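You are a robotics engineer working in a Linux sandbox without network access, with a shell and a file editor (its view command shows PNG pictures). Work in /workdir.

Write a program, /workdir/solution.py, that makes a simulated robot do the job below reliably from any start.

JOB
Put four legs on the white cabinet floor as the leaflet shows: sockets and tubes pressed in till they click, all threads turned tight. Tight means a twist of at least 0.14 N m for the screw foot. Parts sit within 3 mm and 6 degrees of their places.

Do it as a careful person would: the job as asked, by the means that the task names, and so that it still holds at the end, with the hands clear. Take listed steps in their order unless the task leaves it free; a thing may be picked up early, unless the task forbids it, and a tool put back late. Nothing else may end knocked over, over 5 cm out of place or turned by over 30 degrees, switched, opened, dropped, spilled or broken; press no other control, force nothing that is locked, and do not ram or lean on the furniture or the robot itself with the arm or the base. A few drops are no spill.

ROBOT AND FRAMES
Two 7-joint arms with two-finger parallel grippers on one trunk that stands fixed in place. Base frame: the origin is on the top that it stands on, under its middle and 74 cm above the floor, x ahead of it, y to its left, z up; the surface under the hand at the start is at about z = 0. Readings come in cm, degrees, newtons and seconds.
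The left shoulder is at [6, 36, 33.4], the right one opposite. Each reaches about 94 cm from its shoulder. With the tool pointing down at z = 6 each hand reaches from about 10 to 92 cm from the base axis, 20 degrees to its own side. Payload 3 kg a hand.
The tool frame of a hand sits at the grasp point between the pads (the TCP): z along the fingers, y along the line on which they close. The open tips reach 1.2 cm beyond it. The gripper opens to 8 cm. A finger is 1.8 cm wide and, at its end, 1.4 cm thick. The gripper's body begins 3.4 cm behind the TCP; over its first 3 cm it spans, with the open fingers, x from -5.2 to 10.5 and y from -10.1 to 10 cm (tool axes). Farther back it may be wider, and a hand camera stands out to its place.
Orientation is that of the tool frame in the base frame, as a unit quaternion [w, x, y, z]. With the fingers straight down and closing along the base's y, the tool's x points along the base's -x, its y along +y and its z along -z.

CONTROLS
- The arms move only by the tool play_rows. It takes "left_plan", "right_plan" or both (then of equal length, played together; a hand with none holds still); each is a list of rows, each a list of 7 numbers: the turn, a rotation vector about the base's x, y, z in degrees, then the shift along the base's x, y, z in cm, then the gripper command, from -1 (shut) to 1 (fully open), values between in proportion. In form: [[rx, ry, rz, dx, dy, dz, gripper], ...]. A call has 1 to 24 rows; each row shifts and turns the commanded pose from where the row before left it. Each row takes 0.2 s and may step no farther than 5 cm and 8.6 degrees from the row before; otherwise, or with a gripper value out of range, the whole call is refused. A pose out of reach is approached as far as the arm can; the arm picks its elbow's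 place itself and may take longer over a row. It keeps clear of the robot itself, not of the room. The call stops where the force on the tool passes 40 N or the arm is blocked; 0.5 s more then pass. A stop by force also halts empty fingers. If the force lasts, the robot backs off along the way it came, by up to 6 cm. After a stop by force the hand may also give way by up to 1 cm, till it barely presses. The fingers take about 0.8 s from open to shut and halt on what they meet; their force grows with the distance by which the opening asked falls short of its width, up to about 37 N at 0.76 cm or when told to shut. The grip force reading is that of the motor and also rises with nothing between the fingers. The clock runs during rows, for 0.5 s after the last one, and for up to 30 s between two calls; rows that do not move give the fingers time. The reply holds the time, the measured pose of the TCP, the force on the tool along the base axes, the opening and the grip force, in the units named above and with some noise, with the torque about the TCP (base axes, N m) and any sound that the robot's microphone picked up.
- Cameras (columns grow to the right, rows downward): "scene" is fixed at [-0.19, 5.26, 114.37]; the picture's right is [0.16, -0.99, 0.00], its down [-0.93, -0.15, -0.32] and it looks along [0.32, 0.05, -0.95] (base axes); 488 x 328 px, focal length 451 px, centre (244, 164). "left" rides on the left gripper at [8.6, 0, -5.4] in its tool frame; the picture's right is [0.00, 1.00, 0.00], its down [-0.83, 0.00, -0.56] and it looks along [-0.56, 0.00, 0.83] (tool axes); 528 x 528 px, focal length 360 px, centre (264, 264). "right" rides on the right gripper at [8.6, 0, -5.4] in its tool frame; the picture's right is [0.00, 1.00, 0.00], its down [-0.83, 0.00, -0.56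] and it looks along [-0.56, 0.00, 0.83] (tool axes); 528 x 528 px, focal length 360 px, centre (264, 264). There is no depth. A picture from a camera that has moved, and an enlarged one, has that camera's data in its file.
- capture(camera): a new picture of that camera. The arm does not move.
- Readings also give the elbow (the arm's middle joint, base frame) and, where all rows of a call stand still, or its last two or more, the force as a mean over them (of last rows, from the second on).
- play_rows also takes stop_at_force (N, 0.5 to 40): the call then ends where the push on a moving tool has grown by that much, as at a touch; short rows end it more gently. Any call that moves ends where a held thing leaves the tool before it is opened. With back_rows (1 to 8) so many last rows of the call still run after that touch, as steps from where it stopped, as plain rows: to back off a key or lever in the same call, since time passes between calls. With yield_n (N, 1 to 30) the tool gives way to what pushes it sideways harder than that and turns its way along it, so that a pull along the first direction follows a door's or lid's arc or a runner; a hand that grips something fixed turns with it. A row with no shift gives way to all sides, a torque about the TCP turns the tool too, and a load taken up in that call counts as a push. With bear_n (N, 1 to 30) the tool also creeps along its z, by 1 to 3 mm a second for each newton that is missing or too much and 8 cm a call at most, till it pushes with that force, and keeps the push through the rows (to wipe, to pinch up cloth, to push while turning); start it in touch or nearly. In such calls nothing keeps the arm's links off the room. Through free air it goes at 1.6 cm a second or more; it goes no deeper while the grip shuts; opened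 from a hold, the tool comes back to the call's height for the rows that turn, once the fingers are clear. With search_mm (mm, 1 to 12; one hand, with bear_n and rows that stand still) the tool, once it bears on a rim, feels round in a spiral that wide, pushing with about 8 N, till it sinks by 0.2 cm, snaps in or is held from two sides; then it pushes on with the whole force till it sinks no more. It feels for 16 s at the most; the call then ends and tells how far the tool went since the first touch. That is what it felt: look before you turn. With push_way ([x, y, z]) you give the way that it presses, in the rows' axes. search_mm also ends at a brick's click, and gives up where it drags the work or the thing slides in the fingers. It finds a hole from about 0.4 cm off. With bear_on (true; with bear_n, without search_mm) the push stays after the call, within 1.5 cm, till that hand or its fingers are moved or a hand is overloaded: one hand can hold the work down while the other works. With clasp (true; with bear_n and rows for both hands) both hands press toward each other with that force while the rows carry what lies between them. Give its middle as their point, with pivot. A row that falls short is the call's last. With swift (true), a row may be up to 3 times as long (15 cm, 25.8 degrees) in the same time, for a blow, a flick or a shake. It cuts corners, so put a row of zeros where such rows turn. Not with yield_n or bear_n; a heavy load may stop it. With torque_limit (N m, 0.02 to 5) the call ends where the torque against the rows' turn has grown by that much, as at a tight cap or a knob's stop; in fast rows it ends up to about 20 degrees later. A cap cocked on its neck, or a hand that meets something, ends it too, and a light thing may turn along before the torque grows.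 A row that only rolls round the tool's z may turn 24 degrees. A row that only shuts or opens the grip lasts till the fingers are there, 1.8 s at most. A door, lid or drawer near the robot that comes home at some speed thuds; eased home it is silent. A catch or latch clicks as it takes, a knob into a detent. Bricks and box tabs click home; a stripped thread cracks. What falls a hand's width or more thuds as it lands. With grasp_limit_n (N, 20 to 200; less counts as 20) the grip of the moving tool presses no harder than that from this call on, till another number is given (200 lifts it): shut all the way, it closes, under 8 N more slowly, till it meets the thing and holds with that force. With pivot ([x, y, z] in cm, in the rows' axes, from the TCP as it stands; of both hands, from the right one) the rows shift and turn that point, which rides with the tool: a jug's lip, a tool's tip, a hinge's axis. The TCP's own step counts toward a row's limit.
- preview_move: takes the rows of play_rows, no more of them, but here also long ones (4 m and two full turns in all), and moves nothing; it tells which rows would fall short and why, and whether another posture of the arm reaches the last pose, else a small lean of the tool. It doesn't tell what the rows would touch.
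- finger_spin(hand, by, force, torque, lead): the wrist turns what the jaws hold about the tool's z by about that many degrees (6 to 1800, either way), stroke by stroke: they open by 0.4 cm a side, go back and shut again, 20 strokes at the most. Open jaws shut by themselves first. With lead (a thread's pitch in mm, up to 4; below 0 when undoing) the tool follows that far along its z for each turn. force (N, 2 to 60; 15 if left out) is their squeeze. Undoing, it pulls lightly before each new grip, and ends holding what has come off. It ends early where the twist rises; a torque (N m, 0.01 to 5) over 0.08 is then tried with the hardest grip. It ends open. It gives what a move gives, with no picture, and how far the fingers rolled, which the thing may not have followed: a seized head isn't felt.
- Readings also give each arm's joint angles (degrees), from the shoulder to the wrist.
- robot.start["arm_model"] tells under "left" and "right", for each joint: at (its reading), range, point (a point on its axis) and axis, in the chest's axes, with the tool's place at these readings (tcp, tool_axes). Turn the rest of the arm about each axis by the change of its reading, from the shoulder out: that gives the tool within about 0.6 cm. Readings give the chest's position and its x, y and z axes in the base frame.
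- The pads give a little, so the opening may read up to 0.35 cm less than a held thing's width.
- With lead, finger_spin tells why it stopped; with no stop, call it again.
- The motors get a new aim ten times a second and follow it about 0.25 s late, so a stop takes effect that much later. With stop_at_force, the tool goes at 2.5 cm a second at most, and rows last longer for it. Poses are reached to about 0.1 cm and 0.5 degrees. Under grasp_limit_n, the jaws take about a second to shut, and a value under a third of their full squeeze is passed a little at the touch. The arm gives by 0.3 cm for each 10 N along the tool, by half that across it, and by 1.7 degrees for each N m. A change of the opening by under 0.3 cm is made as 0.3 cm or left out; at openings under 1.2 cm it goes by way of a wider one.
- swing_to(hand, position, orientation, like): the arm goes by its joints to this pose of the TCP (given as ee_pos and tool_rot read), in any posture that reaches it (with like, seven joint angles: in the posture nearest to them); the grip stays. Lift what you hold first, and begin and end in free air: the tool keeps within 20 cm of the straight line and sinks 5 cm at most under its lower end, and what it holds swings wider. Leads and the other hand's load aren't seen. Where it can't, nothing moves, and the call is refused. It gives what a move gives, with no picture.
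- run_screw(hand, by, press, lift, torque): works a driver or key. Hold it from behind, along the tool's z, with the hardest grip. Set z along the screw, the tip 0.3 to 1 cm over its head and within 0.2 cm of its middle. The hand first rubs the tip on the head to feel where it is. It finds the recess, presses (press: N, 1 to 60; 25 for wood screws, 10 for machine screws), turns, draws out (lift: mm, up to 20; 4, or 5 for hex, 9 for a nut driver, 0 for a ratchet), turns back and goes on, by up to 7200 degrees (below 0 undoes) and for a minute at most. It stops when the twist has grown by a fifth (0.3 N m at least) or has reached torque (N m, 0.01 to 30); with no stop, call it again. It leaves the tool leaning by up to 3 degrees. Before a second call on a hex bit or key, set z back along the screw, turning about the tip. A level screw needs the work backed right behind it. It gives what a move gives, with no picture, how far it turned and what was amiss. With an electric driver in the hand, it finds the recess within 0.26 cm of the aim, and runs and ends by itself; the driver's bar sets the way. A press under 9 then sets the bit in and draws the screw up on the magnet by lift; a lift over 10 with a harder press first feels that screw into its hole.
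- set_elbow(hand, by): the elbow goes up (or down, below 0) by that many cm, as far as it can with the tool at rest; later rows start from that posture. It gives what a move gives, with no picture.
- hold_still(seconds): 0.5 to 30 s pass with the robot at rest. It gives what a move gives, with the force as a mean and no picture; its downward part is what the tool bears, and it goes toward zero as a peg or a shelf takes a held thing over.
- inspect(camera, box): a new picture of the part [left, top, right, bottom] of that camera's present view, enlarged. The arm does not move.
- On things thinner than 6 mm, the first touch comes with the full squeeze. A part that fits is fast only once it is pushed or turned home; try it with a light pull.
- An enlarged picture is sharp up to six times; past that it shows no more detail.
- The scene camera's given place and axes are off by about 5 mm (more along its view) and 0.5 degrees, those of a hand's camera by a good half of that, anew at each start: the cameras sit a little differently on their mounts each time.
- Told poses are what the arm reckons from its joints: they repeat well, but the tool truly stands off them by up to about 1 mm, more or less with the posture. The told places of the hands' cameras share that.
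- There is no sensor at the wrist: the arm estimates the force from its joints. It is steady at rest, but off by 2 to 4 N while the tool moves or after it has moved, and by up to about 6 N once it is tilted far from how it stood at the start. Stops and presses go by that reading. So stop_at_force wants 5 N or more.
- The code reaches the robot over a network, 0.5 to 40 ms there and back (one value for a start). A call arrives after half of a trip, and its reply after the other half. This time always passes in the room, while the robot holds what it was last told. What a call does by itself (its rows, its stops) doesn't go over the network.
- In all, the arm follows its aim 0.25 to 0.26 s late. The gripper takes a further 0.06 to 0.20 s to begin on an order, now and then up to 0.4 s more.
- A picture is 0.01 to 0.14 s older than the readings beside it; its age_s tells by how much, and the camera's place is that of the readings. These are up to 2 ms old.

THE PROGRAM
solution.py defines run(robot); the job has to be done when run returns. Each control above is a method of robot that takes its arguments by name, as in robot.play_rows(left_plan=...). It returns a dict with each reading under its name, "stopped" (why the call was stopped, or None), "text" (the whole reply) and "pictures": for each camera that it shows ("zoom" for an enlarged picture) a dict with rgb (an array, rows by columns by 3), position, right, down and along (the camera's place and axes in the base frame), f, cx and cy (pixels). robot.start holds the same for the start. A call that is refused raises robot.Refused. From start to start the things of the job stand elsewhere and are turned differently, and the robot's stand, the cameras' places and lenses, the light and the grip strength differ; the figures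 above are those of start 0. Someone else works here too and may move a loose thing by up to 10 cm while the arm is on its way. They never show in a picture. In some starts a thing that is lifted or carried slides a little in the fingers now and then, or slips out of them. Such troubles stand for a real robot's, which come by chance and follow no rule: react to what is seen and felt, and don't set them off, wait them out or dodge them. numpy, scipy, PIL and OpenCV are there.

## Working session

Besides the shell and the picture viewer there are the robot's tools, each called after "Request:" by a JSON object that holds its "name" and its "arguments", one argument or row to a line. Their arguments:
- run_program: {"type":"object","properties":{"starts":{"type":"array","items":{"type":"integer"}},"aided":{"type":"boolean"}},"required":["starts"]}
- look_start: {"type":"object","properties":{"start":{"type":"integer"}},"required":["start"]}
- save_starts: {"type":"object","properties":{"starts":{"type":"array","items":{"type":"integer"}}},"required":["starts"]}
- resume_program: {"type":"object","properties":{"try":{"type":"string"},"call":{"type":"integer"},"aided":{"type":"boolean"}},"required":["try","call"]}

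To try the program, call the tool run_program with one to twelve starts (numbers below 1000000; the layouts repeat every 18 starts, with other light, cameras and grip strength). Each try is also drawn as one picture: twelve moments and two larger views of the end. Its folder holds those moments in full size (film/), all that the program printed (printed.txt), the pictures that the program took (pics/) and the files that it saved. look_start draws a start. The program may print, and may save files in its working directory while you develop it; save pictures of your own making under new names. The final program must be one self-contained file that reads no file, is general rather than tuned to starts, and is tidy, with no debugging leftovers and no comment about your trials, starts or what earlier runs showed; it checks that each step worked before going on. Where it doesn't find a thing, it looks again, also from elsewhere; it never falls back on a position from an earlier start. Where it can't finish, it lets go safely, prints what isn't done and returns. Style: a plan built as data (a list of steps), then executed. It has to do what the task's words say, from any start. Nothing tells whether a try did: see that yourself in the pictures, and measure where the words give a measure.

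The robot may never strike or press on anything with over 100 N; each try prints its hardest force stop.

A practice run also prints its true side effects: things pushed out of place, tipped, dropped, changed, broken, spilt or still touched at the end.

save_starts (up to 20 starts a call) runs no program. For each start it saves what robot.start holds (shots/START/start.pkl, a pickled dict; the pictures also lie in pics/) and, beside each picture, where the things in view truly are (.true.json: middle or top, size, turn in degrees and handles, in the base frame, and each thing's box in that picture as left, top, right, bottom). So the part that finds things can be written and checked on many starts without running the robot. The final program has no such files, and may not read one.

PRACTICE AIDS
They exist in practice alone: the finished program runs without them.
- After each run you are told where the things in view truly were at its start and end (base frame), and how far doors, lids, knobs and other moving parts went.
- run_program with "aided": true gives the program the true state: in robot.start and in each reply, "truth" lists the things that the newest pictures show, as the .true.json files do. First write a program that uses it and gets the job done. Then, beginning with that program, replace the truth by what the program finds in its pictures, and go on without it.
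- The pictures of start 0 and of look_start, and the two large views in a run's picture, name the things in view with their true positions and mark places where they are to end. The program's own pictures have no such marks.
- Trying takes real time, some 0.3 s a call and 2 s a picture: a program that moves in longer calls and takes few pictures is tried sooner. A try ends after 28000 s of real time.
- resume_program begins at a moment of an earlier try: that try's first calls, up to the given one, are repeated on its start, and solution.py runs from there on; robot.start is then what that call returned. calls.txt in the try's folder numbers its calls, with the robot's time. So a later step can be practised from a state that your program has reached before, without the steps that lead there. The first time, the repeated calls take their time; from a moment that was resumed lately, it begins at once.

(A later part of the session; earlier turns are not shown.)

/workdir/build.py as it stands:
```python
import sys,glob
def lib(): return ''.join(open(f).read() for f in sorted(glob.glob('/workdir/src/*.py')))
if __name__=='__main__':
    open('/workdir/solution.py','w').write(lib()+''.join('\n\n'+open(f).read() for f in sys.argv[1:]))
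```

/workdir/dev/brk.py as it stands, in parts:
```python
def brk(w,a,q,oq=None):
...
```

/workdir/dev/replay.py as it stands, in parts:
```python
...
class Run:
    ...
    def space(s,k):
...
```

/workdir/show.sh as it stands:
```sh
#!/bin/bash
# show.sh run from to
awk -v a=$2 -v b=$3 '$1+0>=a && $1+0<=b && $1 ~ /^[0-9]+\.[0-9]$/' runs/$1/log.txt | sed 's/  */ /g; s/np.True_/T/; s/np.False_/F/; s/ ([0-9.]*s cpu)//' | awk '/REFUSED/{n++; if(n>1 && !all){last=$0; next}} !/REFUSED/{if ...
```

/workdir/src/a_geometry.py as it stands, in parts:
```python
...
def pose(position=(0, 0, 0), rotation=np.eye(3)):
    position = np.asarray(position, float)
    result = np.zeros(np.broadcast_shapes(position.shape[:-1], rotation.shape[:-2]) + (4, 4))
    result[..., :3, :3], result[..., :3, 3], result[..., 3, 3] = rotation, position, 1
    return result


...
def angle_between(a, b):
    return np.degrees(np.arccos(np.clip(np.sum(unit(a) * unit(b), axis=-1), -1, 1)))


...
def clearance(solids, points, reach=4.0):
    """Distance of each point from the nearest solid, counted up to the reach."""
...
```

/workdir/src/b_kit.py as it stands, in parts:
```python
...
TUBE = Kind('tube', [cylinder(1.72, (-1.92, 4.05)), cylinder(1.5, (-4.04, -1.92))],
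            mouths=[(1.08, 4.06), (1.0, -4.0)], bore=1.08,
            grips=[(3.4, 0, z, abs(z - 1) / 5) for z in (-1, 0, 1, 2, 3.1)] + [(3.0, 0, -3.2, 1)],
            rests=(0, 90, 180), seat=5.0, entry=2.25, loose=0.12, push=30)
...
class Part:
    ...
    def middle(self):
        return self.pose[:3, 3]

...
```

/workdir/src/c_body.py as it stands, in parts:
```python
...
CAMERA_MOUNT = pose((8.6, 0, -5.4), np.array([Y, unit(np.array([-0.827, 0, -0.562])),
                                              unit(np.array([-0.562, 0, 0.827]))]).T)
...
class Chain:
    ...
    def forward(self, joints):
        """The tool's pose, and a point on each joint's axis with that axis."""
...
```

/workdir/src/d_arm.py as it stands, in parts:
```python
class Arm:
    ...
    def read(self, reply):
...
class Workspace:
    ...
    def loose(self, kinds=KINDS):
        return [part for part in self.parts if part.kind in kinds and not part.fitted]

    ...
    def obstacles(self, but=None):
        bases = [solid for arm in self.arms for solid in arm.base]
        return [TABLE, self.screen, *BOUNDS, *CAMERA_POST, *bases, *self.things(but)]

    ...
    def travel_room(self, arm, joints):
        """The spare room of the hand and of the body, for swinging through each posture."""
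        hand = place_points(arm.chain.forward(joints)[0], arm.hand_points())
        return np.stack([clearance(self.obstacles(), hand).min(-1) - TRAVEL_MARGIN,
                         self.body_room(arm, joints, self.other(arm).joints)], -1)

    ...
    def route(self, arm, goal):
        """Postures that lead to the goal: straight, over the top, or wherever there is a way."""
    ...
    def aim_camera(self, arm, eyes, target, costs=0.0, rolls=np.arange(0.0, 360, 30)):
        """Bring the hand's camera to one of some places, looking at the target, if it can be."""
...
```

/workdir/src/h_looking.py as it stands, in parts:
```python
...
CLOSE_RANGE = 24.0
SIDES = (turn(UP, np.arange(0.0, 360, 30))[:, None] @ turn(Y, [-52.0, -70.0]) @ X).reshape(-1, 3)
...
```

```bash
cd /workdir && ./show.sh 031_start120 480 666 230 | grep -v recognise; cat > t.py <<'E'
exec(open('dev/replay.py').read())
r=Run('031_start120')
last=None
for k,e in enumerate(r.views[:112]):
    f=[t for t in e['truth'] if t['name']=='cabinet floor']
    s=[np.round(t['centre'],1).tolist() for t in e['truth'] if t['name'].endswith('socket') and abs(t['centre'][0]-26)<3 and abs(t['centre'][1])<3]
    cur=(f[0]['centre'] if f else None,s)
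    if cur!=last and (f or s): print(k,e['t'],e['by'],cur); last=cur
E
OMP_NUM_THREADS=1 python t.py | tail -40
```

```text
 488.7 . play_r [30, 4] [41.32 23.77 10.45] F [-2. 1.8 1.1] o3.35 ['the left went: [0.05, -0.03, -0.15]', 'heard: snap', 'stopped in row 3 (left hand): it sank and bears again, or is held from']
 488.7 let go tube [41.2 23.5 8.35] t1 q0.78 tool [41.32 23.77 10.45]
 493.3 put_in -> (True, 'tube [41.16 23.6 8.3 ] t0 q0.78')
 493.3 fit_part ======== tube [-7.5 11.5 0. ] call 299
 493.3 next_grasp -> left tube [38.47 40.55 3.18] t90 q0.69 fit c11.9 w3.4 z1.0 s0.5 p75 slant21 o4.4
 510.8 pick_up left tube [38.47 40.57 3.18] t89 q0.69 fit c11.3 w3.4 z1.0 s0.5 p75 slant21 o4.4
 517.9 shut o3.34
 521.2 pick_up -> o3.34
 521.2 REFUSED [ -61. 12. 26. 153. -128. -19. 97.] [-63. -3. 31. 150. -17. 35. 65.]
   ... 3  521.2 REFUSED [ -61. 12. 26. 153. -128. -19. 97.] [-62. 5. 29. 152. -72. 8. 81.]
 531.8 look_at_load -> v58 moved 0.08 hold [-1.02 0. 1.09] axis [ 0.97 -0. -0.25] q0.87 err [0.04 0.07 0.09] tilt 0.5/1
 534.9 look_at_load -> v59 moved 0.01 hold [-1.02 0. 1.09] axis [ 0.97 -0. -0.25] q0.89 err [ 0.06 -0.03 0.03] tilt 0.1/0
 539.0 . play_r [6] [26.19 22.8 11.43] F [ 1.9 2. -2.1] o3.34 ['stopped in row 5 (left hand): felt']
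 544.0 . play_r [30, 4] [26.91 22.55 10.59] F [2.6 1.8 4.1] o3.34 ['the left went: [0.68, -0.22, -0.81]', 'stopped in row 3 (left hand): it sank and bears again, or is held from']
 545.0 look_at_load -> v60 moved 0.17 hold [-0.94 0. 1.02] axis [ 0.97 0. -0.24] q0.92 err [ 0.06 -0.01 0.1 ] tilt 8.7/9
 549.8 look_at_load -> v61 moved 0.07 hold [-0.97 0. 1. ] axis [ 0.97 -0. -0.23] q0.91 err [0.03 0.03 0.13] tilt 0.7/3
 553.0 look_at_load -> v62 moved 0.05 hold [-0.96 0. 1.02] axis [ 0.97 -0. -0.24] q0.87 err [ 0.01 -0.03 0.13] tilt 0.8/1
 555.0 . play_r [15] [26.1 22.92 12.45] F [ 3.3 4.7 -2.1] o3.34 ['stopped in row 1 (left hand): felt']
 555.9 . play_r [6] [26.12 22.92 12.45] F [ 3.2 2.4 -3.4] o3.34 ['stopped in row 2 (left hand): felt']
 573.0 . play_r [30, 4] [26.14 22.97 12.88] F [3.3 0.8 2.4] o3.34 ['the left went: [0.01, 0.05, 0.43]']
 574.0 look_at_load -> v63 moved 0.11 hold [-0.95 0. 1.09] axis [ 0.97 -0. -0.24] q0.88 err [-0.04 0.02 0.04] tilt 0.9/0
 578.8 look_at_load -> v64 moved 0.02 hold [-0.95 0. 1.07] axis [ 0.97 -0. -0.24] q0.86 err [ 0.06 -0.02 0.07] tilt 0.2/1
 581.2 . play_r [15] [26.17 22.76 12.8 ] F [3.5 1.9 5.1] o3.34 ['stopped in row 2 (left hand): felt']
 582.2 look_at_load -> v65 moved 0.06 hold [-0.93 0. 1.1 ] axis [ 0.97 0. -0.24] q0.81 err [-0.04 -0. 0.03] tilt 0.5/1
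 583.7 . play_r [15] [26.09 22.81 12.74] F [2.4 2.1 1.9] o3.34 ['stopped in row 1 (left hand): felt']
 584.7 . play_r [6] [26.1 22.81 12.74] F [2.4 1.9 2.7] o3.34 ['stopped in row 2 (left hand): felt']
 592.5 . play_r [30, 4] [26.03 23.09 10.32] F [3.9 2.6 6.5] o3.34 ['the left went: [-0.08, 0.3, -2.41]', 'heard: snap', 'stopped in row 3 (left hand): it sank and bears again, or is held from']
 592.5 let go tube [25.97 24. 9.21] t4 q0.69 tool [26.03 23.09 10.32]
 596.7 put_in -> (True, 'tube [26.16 23.61 8.3 ] t0 q0.69')
 596.7 fit_part ======== tube [ -7.5 -11.5 0. ] call 355
 596.7 next_grasp -> right tube [39.98 -8.52 3.17] t90 q0.84 ASIDE c12.5 w3.4 z3.1 s0.9 p-60 slant30 o4.4
 622.5 pick_up right tube [39.88 -8.43 3.24] t91 q0.68 ASIDE c11.2 w3.0 z-3.2 s0.5 p-90 slant15 o4.8
 629.2 shut o2.92
 632.5 pick_up -> o2.92
 632.5 lay_aside 
 635.8 look_at_load -> SLID v69 moved 1.14 hold [-3.92 0. 0.56] axis [-0.99 0.05 -0.11] q0.47 err [0.18 0.19 0.16] tilt 83.7/87
 638.7 look_at_load -> v70 moved 0.04 hold [-3.93 0. 0.57] axis [-0.99 0.05 -0.1 ] q0.47 err [0.19 0.22 0.1 ] tilt 90.4/94
 644.9 . play_r [5] [ 59.88 -40.91 2.6 ] F [-0.3 -0.4 -2.1] o2.92 ['stopped in row 9 (right hand): felt']
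 644.9 let go tube [ 60.05 -37.06 1.62] t90 q0.68 tool [ 59.88 -40.91 2.6 ]
 649.1 lay_aside ->
 649.1 next_grasp -> right tube [ 60.05 -37.06 1.62] t90 q0.68 fit c4.6 w3.4 z1.0 s0.0 p75 slant15 o5.6
 666.0 survey 
0 14.9 view_from ([33.7, 12.0, 2.4], [])
43 363.9 look_at_load ([33.7, 12.0, 2.4], [[26.2, 0.5, 8.8]])
44 368.1 look_at_load ([33.7, 12.0, 2.4], [[26.2, 0.6, 6.0]])
45 392.1 look_closely ([33.7, 12.0, 2.4], [[26.2, 0.5, 4.3]])
51 449.5 look_closely (None, [[26.2, 0.5, 4.3]])
52 456.2 reach_for ([33.7, 12.0, 2.4], [[26.2, 0.5, 4.3]])
61 549.8 look_at_load ([33.0, 12.0, 4.9], [[26.0, 0.4, 7.9]])
62 553.0 look_at_load ([33.2, 12.2, 3.1], [[25.6, 0.8, 5.3]])
63 574.0 look_at_load ([32.9, 12.3, 3.1], [[25.2, 1.0, 5.3]])
69 635.8 look_at_load (None, [[25.2, 1.0, 5.3]])
76 676.0 view_from ([32.9, 12.3, 3.1], [[25.2, 1.0, 5.3]])
77 678.3 view_from (None, [[25.2, 1.0, 5.3]])
78 680.9 view_from ([32.9, 12.3, 3.1], [[25.2, 1.0, 5.3]])
79 687.3 view_from (None, [[25.2, 1.0, 5.3]])
81 693.1 view_from ([32.9, 12.3, 3.1], [[25.2, 1.0, 5.3]])
82 695.7 view_from (None, [[25.2, 1.0, 5.3]])
83 698.3 view_from ([32.9, 12.3, 3.1], [[25.2, 1.0, 5.3]])
84 712.2 look_closely (None, [[25.2, 1.0, 5.3]])
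87 748.6 look_at_load ([32.9, 12.3, 3.1], [[25.2, 1.0, 5.3]])
95 824.9 look_at_load ([33.0, 12.3, 3.1], [[25.3, 0.9, 5.3]])
96 834.9 look_at_load (None, [[25.3, 0.9, 5.3]])
97 849.0 view_from ([33.0, 12.3, 3.1], [[25.3, 0.9, 5.3]])
98 852.2 view_from (None, [[25.3, 0.9, 5.3]])
101 860.9 view_from ([33.0, 12.3, 3.1], [[25.3, 0.9, 5.3]])
103 871.0 view_from (None, [[25.3, 0.9, 5.3]])
104 873.5 view_from ([33.0, 12.3, 3.1], [[25.3, 0.9, 5.3]])
105 875.9 view_from (None, [[25.3, 0.9, 5.3]])
106 879.2 view_from ([33.0, 12.3, 3.1], [[25.3, 0.9, 5.3]])
107 892.8 look_closely (None, [[25.3, 0.9, 5.3]])
110 923.6 look_at_load ([33.0, 12.3, 3.1], [[25.3, 0.9, 5.3]])
```

```bash
cd /workdir && cat t_ins.py; python t_ins.py tube 031 | cut -c1-220
```

```text
import re,glob,sys
for f in sorted(sum([glob.glob('runs/%s_*/log.txt'%p) for p in sys.argv[2:]],[])):
    L=open(f).read().splitlines(); kind=None
    for i,l in enumerate(L):
        m=re.search(r'======== (\w+)',l)
        if m: kind=m.group(1)
        if kind==sys.argv[1] and re.search(r'play_r \[(30|9), 4\]',l):
            j=i-1
            while 'look_at_load' not in L[j]: j-=1
            err=re.search(r'err (\[.*?\])',L[j]); ax=re.search(r'axis (\[.*?\])',L[j]).group(1)
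            pre=L[i-1] if 'play_r' in L[i-1] else ''
            num=lambda s:[float(x) for x in re.findall(r'-?\d+\.?\d*',s)]
            went=re.search(r'went: (\[.*?\])',l); why=re.search(r'hand\): (.*?)[\'"]',l)
            nxt=L[i+1]
            e2=re.search(r'err (\[.*?\]) tilt (\S+)',nxt); lg=[x for x in L[i+1:i+3] if 'let go' in x]
            print(f.split('/')[1][4:].ljust(8),l.split()[0].rjust(6),'ax%5.2f'%num(ax)[2],'err',err and num(err.group(1))[:2],'pre',(re.search(r'F (\[.*?\])',pre).group(1).replace('  ',' ') if pre else '-'),'SNAPPRE'*('snap' in pre),went and went.group(1),'SNAP'*('snap' in l),why and why.group(1)[:22],e2 and e2.group(2),'' if lg else 'NOT IN')
start109  328.9 ax-0.97 err [-0.06, 0.12] pre [-0.7 -0.2 1.5]  [-0.11, 0.0, -1.98] SNAP it sank and bears agai None 
start109  386.4 ax-0.49 err [0.1, 0.11] pre [-0.2 0.7 0.7]  [-0.03, -0.11, -0.13] SNAP it sank and bears agai None 
start109  445.0 ax-0.50 err [0.01, 0.09] pre [ 0.2 -0.6 0.7]  [-0.02, -0.07, -1.64]  it sank and bears agai 1.9/1 
start109  525.3 ax-0.50 err [0.01, -0.08] pre [-1.9 -0.7 2. ]  [0.04, -0.18, -2.35] SNAP it sank and bears agai None 
start110  456.2 ax-0.01 err [-0.1, -0.1] pre [ 2.  0.2 -0.6]  [-0.04, -0.02, -0.21] SNAP it sank and bears agai None 
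start110  532.4 ax-0.43 err [0.08, -0.1] pre [1.2 1.2 0.7]  [0.01, 0.04, -0.11] SNAP it sank and bears agai None 
start114  440.9 ax-1.00 err [0.02, -0.01] pre [ 1. -1.1 0.4]  [-0.04, 0.13, -1.71]  it sank and bears agai 0.5/1 
start114  511.5 ax-1.00 err [-0.05, 0.0] pre [ 0.5 -0.9 1.3]  [-0.03, -0.04, -1.77] SNAP it sank and bears agai None 
start114  616.6 ax-0.50 err [-0.05, 0.07] pre [-1.1 0.7 2.1]  [0.02, -0.07, -0.12] SNAP it sank and bears agai None 
start114  732.3 ax-0.51 err [-0.05, -0.04] pre [ 3.5 -2.5 3.9]  [-0.12, 0.25, 0.03]  None 1.6/3 
start115  434.9 ax-0.97 err [0.12, 0.02] pre [-0.7 -0.6 0.6]  [0.02, -0.05, -0.12] SNAP it sank and bears agai None 
start115  526.3 ax-0.97 err [0.04, -0.04] pre [-0.7 -0.7 -0.4]  [0.01, -0.04, -1.94] SNAP it sank and bears agai None 
start115  648.6 ax-0.25 err [0.01, 0.04] pre [-0.9 -1.3 2.8]  [-0.06, -0.02, -0.14] SNAP it sank and bears agai None 
start115  753.3 ax-1.00 err [-0.05, 0.03] pre [2. 0.9 3.2]  [-0.38, -0.13, 0.0]  None 2.1/3 
start117  344.9 ax-0.25 err [-0.05, -0.01] pre [-0.7 -1.5 4.2]  [-0.05, -0.03, -0.13] SNAP it sank and bears agai None 
start117  402.3 ax-0.50 err [0.04, 0.05] pre [-2.1 -0.6 3.5]  [0.06, 0.01, -0.14] SNAP it sank and bears agai None 
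start117  457.3 ax-0.51 err [-0.03, -0.01] pre [-4.4 -0.4 -1.5]  [0.0, -0.02, -1.96] SNAP it sank and bears agai None 
start117  514.0 ax 0.01 err [-0.03, 0.09] pre [-5.4 0. -1.2]  [0.02, -0.05, -1.77] SNAP it sank and bears agai None 
start119  448.1 ax-1.00 err [-0.02, -0.01] pre [ 0.2 1.4 -0.2]  [-0.09, -0.03, -1.96] SNAP it sank and bears agai None 
start119  503.0 ax-0.50 err [-0.01, 0.04] pre [ 2. -0.2 -0.9]  [-0.05, 0.0, -0.14] SNAP it sank and bears agai None 
start119  559.0 ax-0.50 err [0.0, 0.05] pre [ 2.1 0.5 -0.5]  [0.02, -0.1, -0.13] SNAP it sank and bears agai None 
start120  436.8 ax-0.26 err [-0.04, 0.03] pre [-0.1 3.5 1.4]  [0.03, -0.04, -0.14] SNAP it sank and bears agai None 
start120  488.7 ax-0.26 err [-0.02, -0.01] pre [-0.4 2.  2.1]  [0.05, -0.03, -0.15] SNAP it sank and bears agai None 
start120  544.0 ax-0.25 err [0.06, -0.03] pre [ 1.9 2. -2.1]  [0.68, -0.22, -0.81]  it sank and bears agai 8.7/9 NOT IN
start120  573.0 ax-0.24 err [0.01, -0.03] pre [ 3.2 2.4 -3.4]  [0.01, 0.05, 0.43]  None 0.9/0 NOT IN
start120  592.5 ax-0.24 err [-0.04, -0.0] pre [2.4 1.9 2.7]  [-0.08, 0.3, -2.41] SNAP it sank and bears agai None 
start120  771.7 ax-0.26 err [-0.08, 0.03] pre [ 2.7 -1.6 1.4]  [0.17, -0.32, -0.02]  None 1.6/3 NOT IN
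start120  800.7 ax-0.23 err [-0.07, 0.02] pre [ 3.4 -0.2 2.4]  [0.19, -0.1, -0.04]  None 2.1/2 NOT IN
start120  823.9 ax-0.18 err [-0.04, 0.08] pre [ 1.6 -0.8 1.6]  [0.93, -0.38, -0.01]  None 0.7/2 NOT IN
start120  940.2 ax-0.49 err [0.01, 0.03] pre [-1.1 -0.4 -1.3]  [-0.26, 0.2, -2.25] SNAP it sank and bears agai None 
start121  401.2 ax-1.00 err [-0.03, 0.1] pre [-0.5 0.7 3.3]  [-0.08, 0.09, -0.12] SNAP it sank and bears agai None 
start121  454.4 ax-0.97 err [0.03, -0.05] pre [-0.5 -0.4 1.2]  [-0.07, 0.0, -0.14] SNAP it sank and bears agai None 
start121  506.1 ax 0.00 err [0.09, 0.03] pre [ 0.3 -3.9 1.3]  [-0.12, 0.01, -0.16] SNAP it sank and bears agai None 
start121  569.1 ax 0.01 err [0.07, -0.09] pre [ 0.6 -1.4 3. ]  [0.06, -0.11, -0.21] SNAP it sank and bears agai None 
start122  514.5 ax-0.96 err [-0.05, -0.06] pre [-1.  0.7 0.1]  [0.24, -0.19, -1.61]  it sank and bears agai 4.9/4 
start122  594.8 ax-0.71 err [0.03, -0.06] pre [-0.1 1.4 -1.1]  [0.01, -0.07, -0.12] SNAP it sank and bears agai None 
start122  705.6 ax-0.26 err [0.03, -0.12] pre [-0.2 4.1 3.6]  [0.04, -0.03, -0.15] SNAP it sank and bears agai None 
start122  845.8 ax-1.00 err [-0.08, -0.12] pre [0.6 0.2 1.1]  [-0.16, -0.14, 0.01]  None 0.9/1 
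start123  335.0 ax-0.50 err [0.14, 0.04] pre [ 0.5 -2.4 1.8]  [-0.01, 0.0, -1.61]  it sank and bears agai 1.6/1 
start123  451.1 ax-0.50 err [0.01, 0.06] pre [-3.7 0.7 3.7]  [0.01, 0.01, -0.12] SNAP it sank and bears agai None 
start123  537.2 ax-0.71 err [0.0, -0.06] pre [-0.7 -0.2 2.2]  [-0.01, -0.08, -1.96] SNAP it sank and bears agai None 
start123  600.0 ax-0.27 err [0.1, -0.06] pre [-1.3 -0.7 5.1]  [-0.05, 0.0, -0.15] SNAP it sank and bears agai None 
start125  328.2 ax-1.00 err [-0.11, 0.05] pre [0.9 1.2 0.4]  [-0.17, 0.05, -2.04] SNAP it sank and bears agai None 
start125  384.5 ax-0.96 err [0.14, -0.05] pre -  [0.05, -0.09, -0.13] SNAP it sank and bears agai None 
start125  441.7 ax-0.50 err [0.04, 0.01] pre [ 2.6 -0.1 -1.1]  [-0.07, -0.09, -0.13] SNAP it sank and bears agai None 
start125  541.3 ax-0.50 err [-0.03, -0.0] pre [-0.2 -3.1 -0.6]  [-0.08, -0.05, -0.14] SNAP it sank and bears agai None 
```

```bash
cd /workdir && python t_ins.py socket 031 | cut -c1-220 | awk '{$5="";print}'; python t_ins.py foot 031 | grep -v start120 | cut -c1-220
```

```text
start109 130.8 ax-1.00 err  0.08] pre [ 0.6 -0.7 0.2] [-0.09, -0.02, -0.96] SNAP it sank and bears agai None
start109 180.2 ax-0.97 err  -0.03] pre [-0.9 -0.8 0. ] [-0.05, -0.11, -0.95] SNAP it sank and bears agai None
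start109 225.9 ax-0.87 err  0.02] pre [-0.6 -1.8 2.9] [-0.07, -0.01, -0.94] SNAP it sank and bears agai None
start109 277.7 ax-0.86 err  0.07] pre [ 3. -3.2 0.3] [-0.04, -0.01, -0.12] SNAP it sank and bears agai None
start110 155.3 ax-1.00 err  0.04] pre [-1.3 -2.4 -2. ] [-0.02, 0.02, -0.1] SNAP it sank and bears agai None
start110 281.1 ax-1.00 err  0.05] pre [1.3 2.1 2.2] [0.0, 0.04, -0.12] SNAP it sank and bears agai None
start110 335.8 ax-0.86 err  -0.05] pre [1.8 3.1 3.7] [-0.04, -0.05, -0.93] SNAP it sank and bears agai None
start110 399.0 ax-0.86 err  0.03] pre [-0.4 -2.2 1.1] [-0.02, 0.08, -0.12] SNAP it sank and bears agai None
start114 127.3 ax-0.97 err  -0.05] pre [ 0.2 -0.7 1.5] [-0.05, -0.05, -0.93] SNAP it sank and bears agai None
start114 183.0 ax-1.00 err  0.04] pre [ 1.6 -0.9 2.2] [0.0, 0.02, -0.12] SNAP it sank and bears agai None
start114 238.2 ax-0.87 err  -0.02] pre [1.9 0. 4.3] [0.03, -0.06, -0.13] SNAP it sank and bears agai None
start114 379.9 ax-0.87 err  -0.06] pre [ 0.4 -2.2 1.1] [0.07, -0.01, -0.11] SNAP it sank and bears agai None
start115 129.4 ax-0.97 err  -0.02] pre [-1. -1. 1.8] [-0.01, -0.01, -0.91] SNAP it sank and bears agai None
start115 179.7 ax-1.00 err  0.0] pre [-0.8 1.8 1.8] [-0.09, -0.05, 0.0] it sank and bears agai 0.3/0
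start115 264.2 ax-0.87 err  0.02] pre [-0.1 0.7 0.5] [0.03, -0.01, -0.13] SNAP it sank and bears agai None
start115 381.9 ax-0.96 err  -0.05] pre [-2.8 0.2 0.1] [0.06, 0.08, -0.94] SNAP the force on the tool None
start117 136.5 ax-1.00 err  0.07] pre [ 0.9 -1.4 2.2] [0.02, -0.09, -0.93] SNAP it sank and bears agai None
start117 177.7 ax-0.96 err  0.05] pre [-1.4 -1.5 3.7] [-0.09, -0.02, -0.95] SNAP it sank and bears agai None
start117 233.5 ax-0.87 err  0.05] pre [-0.6 -2.1 -0.8] [-0.02, -0.07, -0.11] SNAP it sank and bears agai None
start117 287.9 ax-0.87 err  0.05] pre [ 0.2 -1.1 -0.9] [0.04, 0.07, -0.12] SNAP it sank and bears agai None
start119 136.0 ax-1.00 err  0.11] pre [-0.8 0.4 1.5] [-0.04, -0.03, -0.9] SNAP it sank and bears agai None
start119 185.5 ax-0.97 err  0.05] pre [ 0.3 2.4 -0.5] [-0.01, 0.04, -0.17] SNAP it sank and bears agai None
start119 226.2 ax-0.86 err  0.05] pre [ 0.1 0.3 -1.4] [-0.07, -0.07, -0.94] SNAP it sank and bears agai None
start119 397.4 ax-0.86 err  -0.12] pre [ 1.2 -1.3 -2.4] [-0.03, -0.01, -0.12] SNAP it sank and bears agai None
start120 134.9 ax-1.00 err  0.03] pre [0.8 1.6 0.4] [0.04, 0.01, -0.1] SNAP it sank and bears agai None
start120 184.5 ax-0.97 err  -0.04] pre [-0.1 -0.6 -0.4] [-0.21, -0.11, -1.05] SNAP it sank and bears agai None
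start120 236.9 ax-0.87 err  0.26] pre [ 1.6 -0.2 -1.3] [-0.02, 0.06, -0.13] SNAP it sank and bears agai None
start120 376.1 ax-1.00 err  0.03] pre [-0.6 -2.2 -0.2] [0.03, -0.06, -0.92] SNAP it sank and bears agai None
start121 207.3 ax-0.97 err  -0.01] pre [ 0.1 -0.4 2. ] [-0.03, -0.02, -0.95] SNAP it sank and bears agai None
start121 248.4 ax-0.97 err  -0.07] pre [-0.7 0.5 1.2] [-0.05, -0.08, -0.91] SNAP it sank and bears agai None
start121 292.6 ax-0.87 err  -0.05] pre [ 0.6 -0.1 1.7] [0.01, -0.03, -0.92] SNAP it sank and bears agai None
start121 353.9 ax-0.71 err  0.04] pre [ 0.7 -1.6 0.6] [0.0, 0.0, -0.92] SNAP it sank and bears agai None
start122 135.4 ax-0.97 err  0.03] pre [ 0.4 0.6 -0.6] [0.03, 0.06, -0.1] SNAP it sank and bears agai None
start122 186.8 ax-0.97 err  -0.09] pre [1.5 0.1 1.7] [0.0, 0.08, -0.14] SNAP it sank and bears agai None
start122 234.2 ax-0.97 err  -0.03] pre [-0.3 -0.1 -0.5] [-0.19, -0.06, -1.06] SNAP it sank and bears agai None
start122 286.9 ax-0.96 err  0.06] pre [2.4 0.7 1.8] [-0.05, 0.02, -0.15] SNAP it sank and bears agai None
start123 136.3 ax-1.00 err  0.02] pre [-0.2 -1.1 0.4] [-0.08, 0.04, -0.11] SNAP it sank and bears agai None
start123 185.2 ax-0.97 err  0.07] pre [-1.7 -0.4 3.3] [-0.05, 0.02, -0.94] SNAP it sank and bears agai None
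start123 231.4 ax-0.97 err  -0.01] pre [-1.3 0.7 1.7] [-0.01, -0.11, -0.95] SNAP it sank and bears agai None
start123 282.7 ax-0.71 err  -0.02] pre [-0.6 -0.2 2.8] [0.08, 0.01, -0.12] SNAP it sank and bears agai None
start125 127.0 ax-0.97 err  -0.04] pre [ 1.6 -1. 0.6] [-0.1, -0.04, -0.94] SNAP it sank and bears agai None
start125 181.1 ax-0.86 err  -0.02] pre [ 1.7 -1.5 0.3] [-0.05, -0.22, -1.06] SNAP it sank and bears agai None
start125 231.0 ax-0.86 err  -0.06] pre [ 1.2 0.2 -1.1] [-0.03, -0.01, -0.9] SNAP it sank and bears agai None
start125 284.0 ax-0.87 err  -0.08] pre [ 0.8 -1.8 -1.2] [0.01, 0.0, -0.88] SNAP it sank and bears agai None
start109  661.9 ax-1.00 err [0.07, 0.06] pre [ 0.5 0.5 -0.8]  [-0.06, 0.03, -0.01]  None 0.2/0 
start109  877.4 ax-0.97 err [0.02, 0.05] pre [ 0.5 -1.2 -1.8]  [-0.05, -0.02, -1.4]  it sank and bears agai 0.4/0 
start109 1085.8 ax-0.86 err [-0.02, 0.03] pre [ 0.8 -2.1 -0.4]  [-0.02, -0.11, 0.01]  it sank and bears agai 0.7/0 
start109 1408.5 ax-0.87 err [0.06, 0.04] pre [ 0.4 -1.4 1.1]  [-0.04, 0.0, 0.0]  it sank and bears agai 0.3/0 
start114  816.6 ax-0.97 err [-0.01, -0.04] pre [ 1.1 -1.3 0.9]  [-0.01, -0.06, 0.0]  it sank and bears agai 0.5/0 
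start114 1048.5 ax-0.97 err [0.05, -0.04] pre [ 0.6 -0.5 1.4]  [-0.08, 0.0, 0.0]  None 0.8/0 
start114 1256.2 ax-0.71 err [0.05, 0.02] pre [ 2.5 -0.9 3.8]  [-0.06, -0.03, 0.0]  it sank and bears agai 0.2/0 
start114 1510.7 ax-0.71 err [0.03, 0.07] pre [ 1.6 -0.8 2.3]  [0.0, 0.05, -1.46]  it sank and bears agai 0.3/0 
start115  833.5 ax-1.00 err [0.01, 0.05] pre [1.4 0.6 1.6]  [-0.07, 0.07, 0.0]  it sank and bears agai 0.8/0 
start115 1057.5 ax-1.00 err [-0.02, 0.02] pre [0.5 0.8 1.6]  [-0.03, 0.0, -1.44]  it sank and bears agai 0.9/0 
start115 1344.5 ax-0.50 err [-0.03, -0.0] pre [-1.7 -1.5 -0.8]  [0.0, 0.04, 0.0]  it sank and bears agai 0.4/0 
start115 1571.8 ax-0.71 err [0.01, -0.08] pre [-1.5 -0.7 3.4]  [-0.01, 0.0, 0.0]  it sank and bears agai 0.1/0 
start117  579.6 ax-0.97 err [0.05, 0.08] pre [-1.2 0.4 1.5]  [-0.07, 0.14, -0.06]  None 0.6/1 
start117  806.2 ax-0.97 err [-0.04, 0.1] pre [-2.1 -0.5 -1.3]  [-0.01, 0.0, 0.0]  None 0.6/0 
start117 1044.1 ax-1.00 err [-0.01, 0.11] pre [ 1.5 -6.9 0.3]  [0.05, -0.07, -0.1]  None 2.5/0 
start121  617.7 ax-0.97 err [0.14, -0.09] pre [ 1.1 -0.8 1.7]  [0.0, -0.04, 0.0]  it sank and bears agai 0.6/0 
start121  885.2 ax-1.00 err [0.0, -0.04] pre [0.4 0.2 2.9]  [-0.01, -0.03, 0.0]  None 0.5/0 
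start121 1111.9 ax-1.00 err [0.09, 0.04] pre [1.2 1.5 2.1]  [0.0, 0.05, 0.0]  it sank and bears agai 0.3/0 
start121 1361.1 ax-0.87 err [0.01, 0.03] pre [0. 2.2 3.3]  [0.0, 0.01, -1.45]  it sank and bears agai 0.6/0 
start122  913.8 ax-1.00 err [-0.14, -0.07] pre [0.2 0. 0.3]  [-0.05, 0.0, -1.56]  it sank and bears agai 0.8/0 
start122 1229.4 ax-0.97 err [0.18, -0.09] pre [1.6 0.6 1.1]  [-0.01, -0.01, 0.0]  it sank and bears agai 0.2/0 
start122 1452.4 ax-0.96 err [-0.03, 0.01] pre [-1.2 -0.8 0.6]  [-0.02, -0.02, -0.01]  None 0.4/0 
start122 1678.9 ax-0.71 err [-0.01, 0.01] pre [-1.8 0.8 0.6]  [-0.02, -0.02, 0.03]  None 1.3/1 
start123  659.1 ax-1.00 err [-0.05, 0.08] pre [-0.1 -0.8 0.5]  [0.0, 0.06, -1.5]  it sank and bears agai 0.8/0 
start123  860.5 ax-0.97 err [0.01, 0.11] pre [ 0.8 -1.6 0.4]  [-0.02, -0.02, 0.0]  it sank and bears agai 0.3/0 
start123 1085.1 ax-0.97 err [0.18, -0.01] pre [0.8 0.5 1.9]  [0.01, -0.07, -1.44]  it sank and bears agai 0.4/0 
start123 1307.5 ax-0.86 err [0.09, 0.1] pre [-1. -0.6 1.5]  [0.03, 0.01, 0.0]  it sank and bears agai 0.4/0 
start125  606.0 ax-1.00 err [0.02, 0.12] pre [ 2. -1.  2.8]  [0.03, 0.0, -0.01]  None 0.9/0 
start125  810.6 ax-0.97 err [0.02, 0.03] pre [-1.1 -1.3 0.9]  [-0.05, -0.04, 0.0]  it sank and bears agai 0.8/0 
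start125 1020.4 ax-0.97 err [0.14, 0.01] pre [ 2.7 0.7 -0.6]  [-0.06, -0.05, -1.45]  it sank and bears agai 0.4/0 
start125 1296.3 ax-0.87 err [-0.01, 0.03] pre [ 0.4 -0.1 1.2]  [-0.02, -0.1, -0.01]  None 1.7/0 
```

```bash
cd /workdir && ./show.sh 031_start110 532 950 230; echo; ./show.sh 031_start119 226 330 200;  ./show.sh 031_start119 559 760 230
```

```text
 532.4 . play_r [30, 4] [36.66 12.78 7.78] F [ 1.8 -0.7 -0.5] o3.27 ['the right went: [0.01, 0.04, -0.11]', 'heard: snap', 'stopped in row 3 (right hand): it sank and bears again, or is held fro']
 532.4 let go tube [36.28 13.43 8.22] t0 q0.72 tool [36.66 12.78 7.78]
 536.9 put_in -> (True, 'tube [36.23 13.45 8.3 ] t0 q0.72')
 536.9 fit_part ======== tube [-7.5 11.5 0. ] call 316
 536.9 next_grasp -> right tube [ 2.18 -22.61 1.96] t88 q0.67 fit c19.0 w3.4 z3.1 s0.0 p90 slant15 o4.4
 552.8 OFF POSTURE [115. -54. 45. 139. -30. 110. 48.] [ 87. -86. 54. 142. -11. 96. 19.]
 586.2 recognise -> (T, [60, 61], 'tube [ 2.08 -22.7 1.67] t90 q0.76', 'err [-0.02 -0.1 -0.03] tilt 89.7/90', 'last 0.80')
 586.2 SETBACK in reach_for : no grasp was found for the tube as it lies view 61 call 331
 586.2 survey 
 649.6 note_parts -> views [62, 63, 64, 65, 66, 67, 68, 69, 70, 71]
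 649.6 fit_part ======== tube [-7.5 11.5 0. ] call 367
 649.6 next_grasp -> left tube [ 2.18 -22.63 1.96] t88 q0.67 ASIDE c14.0 w3.4 z3.1 s0.5 p60 slant31 o6.9
 674.4 SETBACK in reach_for : no free way was found for the left arm view 72 call 370
 674.4 survey 
 737.1 note_parts -> views [73, 74, 75, 76, 77, 78, 79, 80, 81, 82]
 737.1 fit_part ======== tube [-7.5 11.5 0. ] call 402
 737.1 next_grasp -> left tube [ 2.22 -22.62 1.96] t88 q0.68 ASIDE c13.6 w3.4 z3.1 s0.5 p60 slant31 o6.9
 766.8 recognise -> (T, [83, 84], 'tube [ 2.22 -22.43 2.03] t91 q0.63', 'err [0.12 0.17 0.33] tilt 90.6/90', 'last 0.69')
 780.8 recognise -> (T, [83, 84, 85], 'tube [ 2.19 -22.46 1.99] t88 q0.74', 'err [0.09 0.14 0.29] tilt 88.1/90', 'last 0.86')
 780.8 pick_up left tube [ 2.19 -22.46 1.99] t88 q0.74 ASIDE c14.8 w3.4 z2.0 s0.9 p90 slant30 o4.4
 787.6 shut o3.03
 790.9 pick_up -> o3.03
 790.9 lay_aside 
 793.1 EASE [ 13. 57. 66. 130. -43. 31. 34.]
 795.6 . play_r [15] [ 6.97 -19.56 7.96] F [-1.7 -1.3 -0.6] o2.97 ['stopped in row 3 (left hand): felt']
 795.6 EASE [ 16. 60. 63. 125. -43. 32. 30.]
 795.6 SETBACK in carry : the tube slipped out of the fingers view 85 call 421
 795.6 survey 
 834.0 note_parts -> views [86, 87, 88, 89, 90, 91, 92, 93, 94, 95]
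 834.0 fit_part ======== tube [-7.5 11.5 0. ] call 453
 834.0 next_grasp -> left tube [ 7.69 -20.36 1.96] t91 q0.66 ASIDE c11.1 w3.4 z1.0 s0.0 p75 slant16 o8.0
 858.4 SETBACK in reach_for : no free way was found for the left arm view 96 call 458
 858.4 survey 
 920.3 note_parts -> views [97, 98, 99, 100, 101, 102, 103, 104, 105, 106]
 920.3 fit_part ======== tube [-7.5 11.5 0. ] call 489
 920.3 next_grasp -> left tube [ 7.62 -20.32 1.87] t90 q0.66 ASIDE c12.0 w3.4 z-1.0 s0.5 p75 slant21 o5.3
 944.2 SETBACK in reach_for : no free way was found for the left arm view 107 call 494
 944.2 survey 

 226.2 . play_r [30, 4] [26.27 13.4 6.06] F [1. 0.2 0.8] o3.81 ['the right went: [-0.07, -0.07, -0.94]', 'heard: snap', 'stopped in row 3 (right hand): it sank and bears again, or is held fro']
 226.2 let go socket [26.17 13.46 4.39] t0 q0.85 tool [26.27 13.4 6.06]
 230.5 put_in -> (True, 'socket [26.26 13.52 4.37] t0 q0.85')
 230.5 fit_part ======== socket [ -7.5 -11.5 0. ] call 144
 230.5 next_grasp -> left socket [ 24.31 -35.53 3.74] t3 q0.65 fit c3.1 w3.9 z1.4 s0.0 p-30 slant28 o6.1
 244.1 SETBACK in recognise : a tube no longer lies where it was seen view 33 call 153
 244.1 survey 
 275.5 note_parts -> views [34, 35, 36, 37, 38, 39, 40, 41, 42, 43]
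 275.5 fit_part ======== socket [ -7.5 -11.5 0. ] call 184
 275.5 next_grasp -> left socket [ 24.42 -35.59 3.73] t5 q0.94 fit c3.1 w3.9 z1.4 s0.0 p-30 slant27 o6.1
 296.2 recognise -> (T, [44, 45], 'socket [ 24.41 -35.44 3.8 ] t4 q0.92', 'err [ 0.11 0.06 -0. ] tilt 4.4/4', 'last 0.98')
 300.6 recognise -> (T, [44, 45, 46], 'socket [ 24.39 -35.42 3.77] t4 q0.95', 'err [ 0.09 0.08 -0.03] tilt 4.0/4', 'last 1.04')
 300.6 pick_up left socket [ 24.39 -35.42 3.77] t4 q0.95 fit c2.8 w3.9 z1.4 s0.0 p30 slant28 o6.1
 307.7 shut o3.81
 311.0 pick_up -> o3.81
 311.0 SETBACK in carry : the socket slipped out of the fingers view 46 call 201
 311.0 survey 
 559.0 . play_r [30, 4] [26.32 13.33 10.61] F [-0.5 0.1 0. ] o3.29 ['the right went: [0.02, -0.1, -0.13]', 'heard: snap', 'stopped in row 3 (right hand): it sank and bears again, or is held fro']
 559.0 let go tube [26.23 13.49 8.45] t1 q0.61 tool [26.32 13.33 10.61]
 563.6 put_in -> (True, 'tube [26.26 13.52 8.3 ] t0 q0.61')
 563.6 fit_part ======== tube [ -7.5 -11.5 0. ] call 354
 563.6 next_grasp -> left tube [ 3.03 -6.33 1.96] t90 q0.58 SHOVE c13.0 by [-1.81 -6.76 0. ] from [3.92 4.97 0.03]
 582.9 recognise -> (F, [77, 78], 'tube [ 3.05 -6.34 2.23] t90 q0.65', 'err [ 0.25 -0.04 0.53] tilt 89.9/90', 'last 0.60')
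 592.2 recognise -> (T, [77, 78, 79], 'tube [ 2.93 -6.26 1.66] t90 q0.52', 'err [ 0.13 0.04 -0.04] tilt 89.9/90', 'last 0.65')
 592.2 shove left tube [ 2.93 -6.26 1.66] t90 q0.52 SHOVE c12.7 by [-1.81 -6.76 0. ] from [3.95 5. 0.04]
 595.0 shut o0.00
 608.6 survey 
 641.1 note_parts -> views [80, 81, 82, 83, 84, 85, 86, 87, 88, 89]
 641.1 next_grasp -> left tube [-0.49 -8.7 1.71] t94 q0.58 ASIDE c11.0 w3.4 z3.1 s0.5 p-45 slant49 o5.3
 660.5 SETBACK in reach_for : no free way was found for the left arm view 90 call 411
 660.5 survey 
 721.0 note_parts -> views [91, 92, 93, 94, 95, 96, 97, 98, 99, 100]
 721.0 fit_part ======== tube [ -7.5 -11.5 0. ] call 442
 721.0 next_grasp -> left tube [-0.48 -8.7 1.73] t95 q0.56 ASIDE c10.4 w3.4 z3.1 s0.5 p-45 slant50 o5.3
 742.1 SETBACK in reach_for : no free way was found for the left arm view 101 call 447
 742.1 survey 
```

```bash
cd /workdir && cat dev/data.py; cat dev/brk.py; cat > t.py <<'E'
exec(open('dev/replay.py').read()); exec(open('dev/brk.py').read())
for name,k in (('031_start119',90),('031_start110',72),('031_start110',96)):
    r=Run(name); w=r.space(k); e=r.views[k]; print(name,k,e['by'],e['arm'],[a.joints.round() for a in w.arms])
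    part=min(w.loose([TUBE]),key=lambda p:p.middle[0]); print(part.middle,part.pose[:3,2])
    for arm in w.arms:
        def travel(a,goal):
            print(a.name,'goal',goal.round(),a.chain.forward(goal)[0][:3,3].round(),'room',w.travel_room(a,goal).round(2),'from',w.travel_room(a,a.joints).round(2))
            t=time.time()
            try: print('   route',len(w.route(a,goal)),round(time.time()-t))
            except Setback as s: print('   ',s,round(time.time()-t))
            a.joints=goal; a.tool=a.chain.forward(goal)[0]
        w.travel=travel
        class V: pass
        def take_view(space,arm): v=V(); v.eye=(arm.tool@CAMERA_MOUNT)[:3,3]; return v
        if arm.name=='left':
            lines = part.middle + SIDES[:, None] * np.linspace(4, CLOSE_RANGE, 11)[:, None]
            costs = 3 * (3 - clearance(w.obstacles(but=part), lines, reach=3).min(1))
            eye=(arm.tool@CAMERA_MOUNT)[:3,3]
            costs = costs + 20 * (angle_between(SIDES, eye - part.middle) < 42)
            w.aim_camera(arm, lines[:, -1], part.middle, costs)
E
OMP_NUM_THREADS=1 python t.py
```

```text
import pickle, glob, time, sys
from PIL import Image
class Stub:
    class Refused(Exception): pass
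def load(path):
    d=pickle.load(open(path,'rb')); r=Stub(); r.start=d['start']; w=Workspace(r); views=[]
    for e in d['log']:
        for a,q,T,o in zip(w.arms,e['joints'],e['tools'],e['openings']): a.joints,a.tool,a.opening=q,T,o
        a=w.arms[e['arm']=='right']; p=dict(e['picture']); p['rgb']=cv2.imdecode(p['rgb'],1)
        v=View(p,a,w.other(a)); v.e=e; v.tag=e['tag']; views.append(v)
    return w,views
def truths(views,name=None):
    out=[]
    for v in views:
        for t in v.e['truth'] or []:
            if (name in t['name'] if name else t['name'].split()[-1] in('socket','tube','foot')) and all(np.linalg.norm(np.subtract(t['centre'],u['centre']))>1.5 for u in out): out.append(t)
    return out
def save(ims,cols,name='pics/m1.png'):
    ims=[np.clip(i,0,255).astype(np.uint8) for i in ims]; ims=[i if i.ndim==3 else np.dstack([i]*3) for i in ims]
    while len(ims)%cols: ims.append(ims[0]*0)
    Image.fromarray(np.vstack([np.hstack(ims[i:i+cols]) for i in range(0,len(ims),cols)])).save(name)
DATA=sorted(glob.glob('/workdir/runs/*/data.pkl'))
np.set_printoptions(suppress=True,precision=2,linewidth=170)
def prep(path,close=True):
    w,views=load(path)
    sv=[v for v in views if v.tag!='close']
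    fl=find_floor(views[0]); fl,err=calibrate(sv,fl); w.floor=fl
    for arm in w.arms: arm.white=white_of([v for v in sv if v.arm is arm],fl)
    t0=time.time()
    for v in sv: v.rate_pixels(fl)
    t1=time.time(); w.leaflet=find_leaflet(sv,fl); t2=time.time()
    for v in sv: v.rate_pixels(fl,leaflet=w.leaflet)
    w.bench=find_bench(sv,fl)
    for v in (views if close else sv): v.rate_pixels(fl,w.bench,w.leaflet)
    w.furniture=[s.moved(fl) for s in [FLOOR,BOARD]+HOLDERS+BRACKETS]+w.leaflet; w.screen=screen_at(w.bench.high[1]+5.5)
    w.times=(t1-t0,t2-t1)
    return w,views
def terr(p,ts):
    t=min(ts,key=lambda t:np.linalg.norm(p.middle-t['centre']))
    return t,p.middle-t['centre'],tilt_of(p.pose)-t['tilt']
def draw(v,p,occ=(),size=None,z=3):
    c=v.project(p.middle); h=size or int(6.5*v.focal/np.linalg.norm(v.eye-p.middle)); z=330/(2*h)
    M=np.array([[z,0,165-z*c[0]],[0,z,165-z*c[1]]]); im=cv2.warpAffine(255*np.clip(v.rgb/255,0,1)**0.6,M,(330,330),flags=cv2.INTER_CUBIC)
    o=Outline(p,v,list(occ))
    if len(o.points):
        px=v.project(place_points(p.pose,o.points))*z+M[:,2]
        for q,out in zip(px,o.outer): cv2.circle(im,tuple(np.round(q*8).astype(int)),8,(255,0,0) if out else (0,255,255),-1,shift=3)
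    return im
def world(path):
    d=pickle.load(open('dev/worlds.pkl','rb'))[path]; r=Stub(); r.start=d['start']; w=Workspace(r); S=lambda v:Solid(v['pose'],v['half'],v['rounding'])
    w.floor=d['floor']; w.bench=S(d['bench']); w.screen=screen_at(w.bench.high[1]+5.5)
    w.furniture=[s.moved(w.floor) for s in [FLOOR,BOARD]+HOLDERS+BRACKETS]+[S(v) for v in d['leaflet']]
    w.parts=[Part([k for k in KINDS if k.name==n][0],P) for n,P in d['parts']]
    for p in w.parts: p.pose=grounded(p,w.furniture)
    for a in w.arms: a.joints=PARKED.copy(); a.tool=a.chain.forward(a.joints)[0]
    return w
def gdesc(g):
    if not g: return '-'
    T=g.part.pose@g.tool; G=np.linalg.inv(g.hold); k=np.hypot(*G[:2,3])/max(np.hypot(*G[:2,2]),1e-6) if np.hypot(*G[:2,2])>0.01 else .3
    return 'c%.1f z%.1f s%.1f p%d slant%d o%.1f'%(g.cost,G[2,3]+k*G[2,2],k-.3,round(angle_between(G[:3,2],-UP)*np.sign(G[2,0]+1e-6)),round(angle_between(T[:3,2],-UP)),g.opening)
def brk(w,a,q,oq=None):
    o=w.other(a); oq=o.joints if oq is None else oq
    tool,c,r=a.chain.balls(q); hand=place_points(tool,np.concatenate([PALM,finger_points(6.0)]))
    _,oc,orad=o.chain.balls(oq); out={}
    groups={'col':slice(8),'up':slice(8,17),'fore':slice(17,26),'wrist':Chain.WRIST}
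    mine={k:(c[s],r[s]) for k,s in groups.items()}; mine['hand']=(hand,np.zeros(len(hand)))
    for k,(p,rr) in mine.items():
        if k=='col': continue
        out[k+'-post']=(clearance(CAMERA_POST,p,20)-rr).min()
        out[k+'-obase']=(clearance(o.base,p,20)-rr).min()
        out[k+'-base']=(clearance(a.base,p,20)-rr).min()
        for k2,s in groups.items():
            out[k+'-o'+k2]=(ball_gaps(p,oc[s],orad[s])-rr).min()
    for k,k2 in (('hand','col'),('hand','up'),('hand','fore'),('wrist','col'),('wrist','up'),('fore','col')):
        out[k+'-'+k2]=(ball_gaps(mine[k][0],*mine[k2])-mine[k][1]).min()
    return {k:round(float(v),1) for k,v in sorted(out.items(),key=lambda kv:kv[1])[:5]}
031_start119 90 look_closely left [array([ 20.,  35.,  54., 126.,  18.,  64.,  38.]), array([  0., -32.,  -0., 105.,   0.,  75.,  -0.])]
[-0.49 -8.7   1.71] [ 0.99  0.12 -0.07]
left goal [  -3.  -64.  112.  109.   17.   72. -123.] [ -9. -14.  13.] room [1.65 0.51] from [2.  2.4]
    no free way was found for the left arm 59
031_start110 72 look_closely left [array([ 18.,  48.,  51., 120.,  46.,  47.,  68.]), array([  0., -32.,   0., 105.,   0.,  75.,   0.])]
[  2.18 -22.63   1.96] [-0.3   0.95  0.04]
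left goal [ -9. -60. 115. 110.   5.  58. -59.] [ -6. -21.  15.] room [2.   0.27] from [2.   2.27]
    no free way was found for the left arm 61
031_start110 96 look_closely left [array([ 30.,  30.,  38., 121.,  42.,  56.,  37.]), array([ -0., -32.,   0., 105.,   0.,  75.,  -0.])]
[  7.69 -20.36   1.96] [-0.44  0.9  -0.02]
left goal [-10. -70. 113. 105.  13.  70. -27.] [ -3. -19.  13.] room [2.   0.72] from [2.   2.33]
    no free way was found for the left arm 60
```

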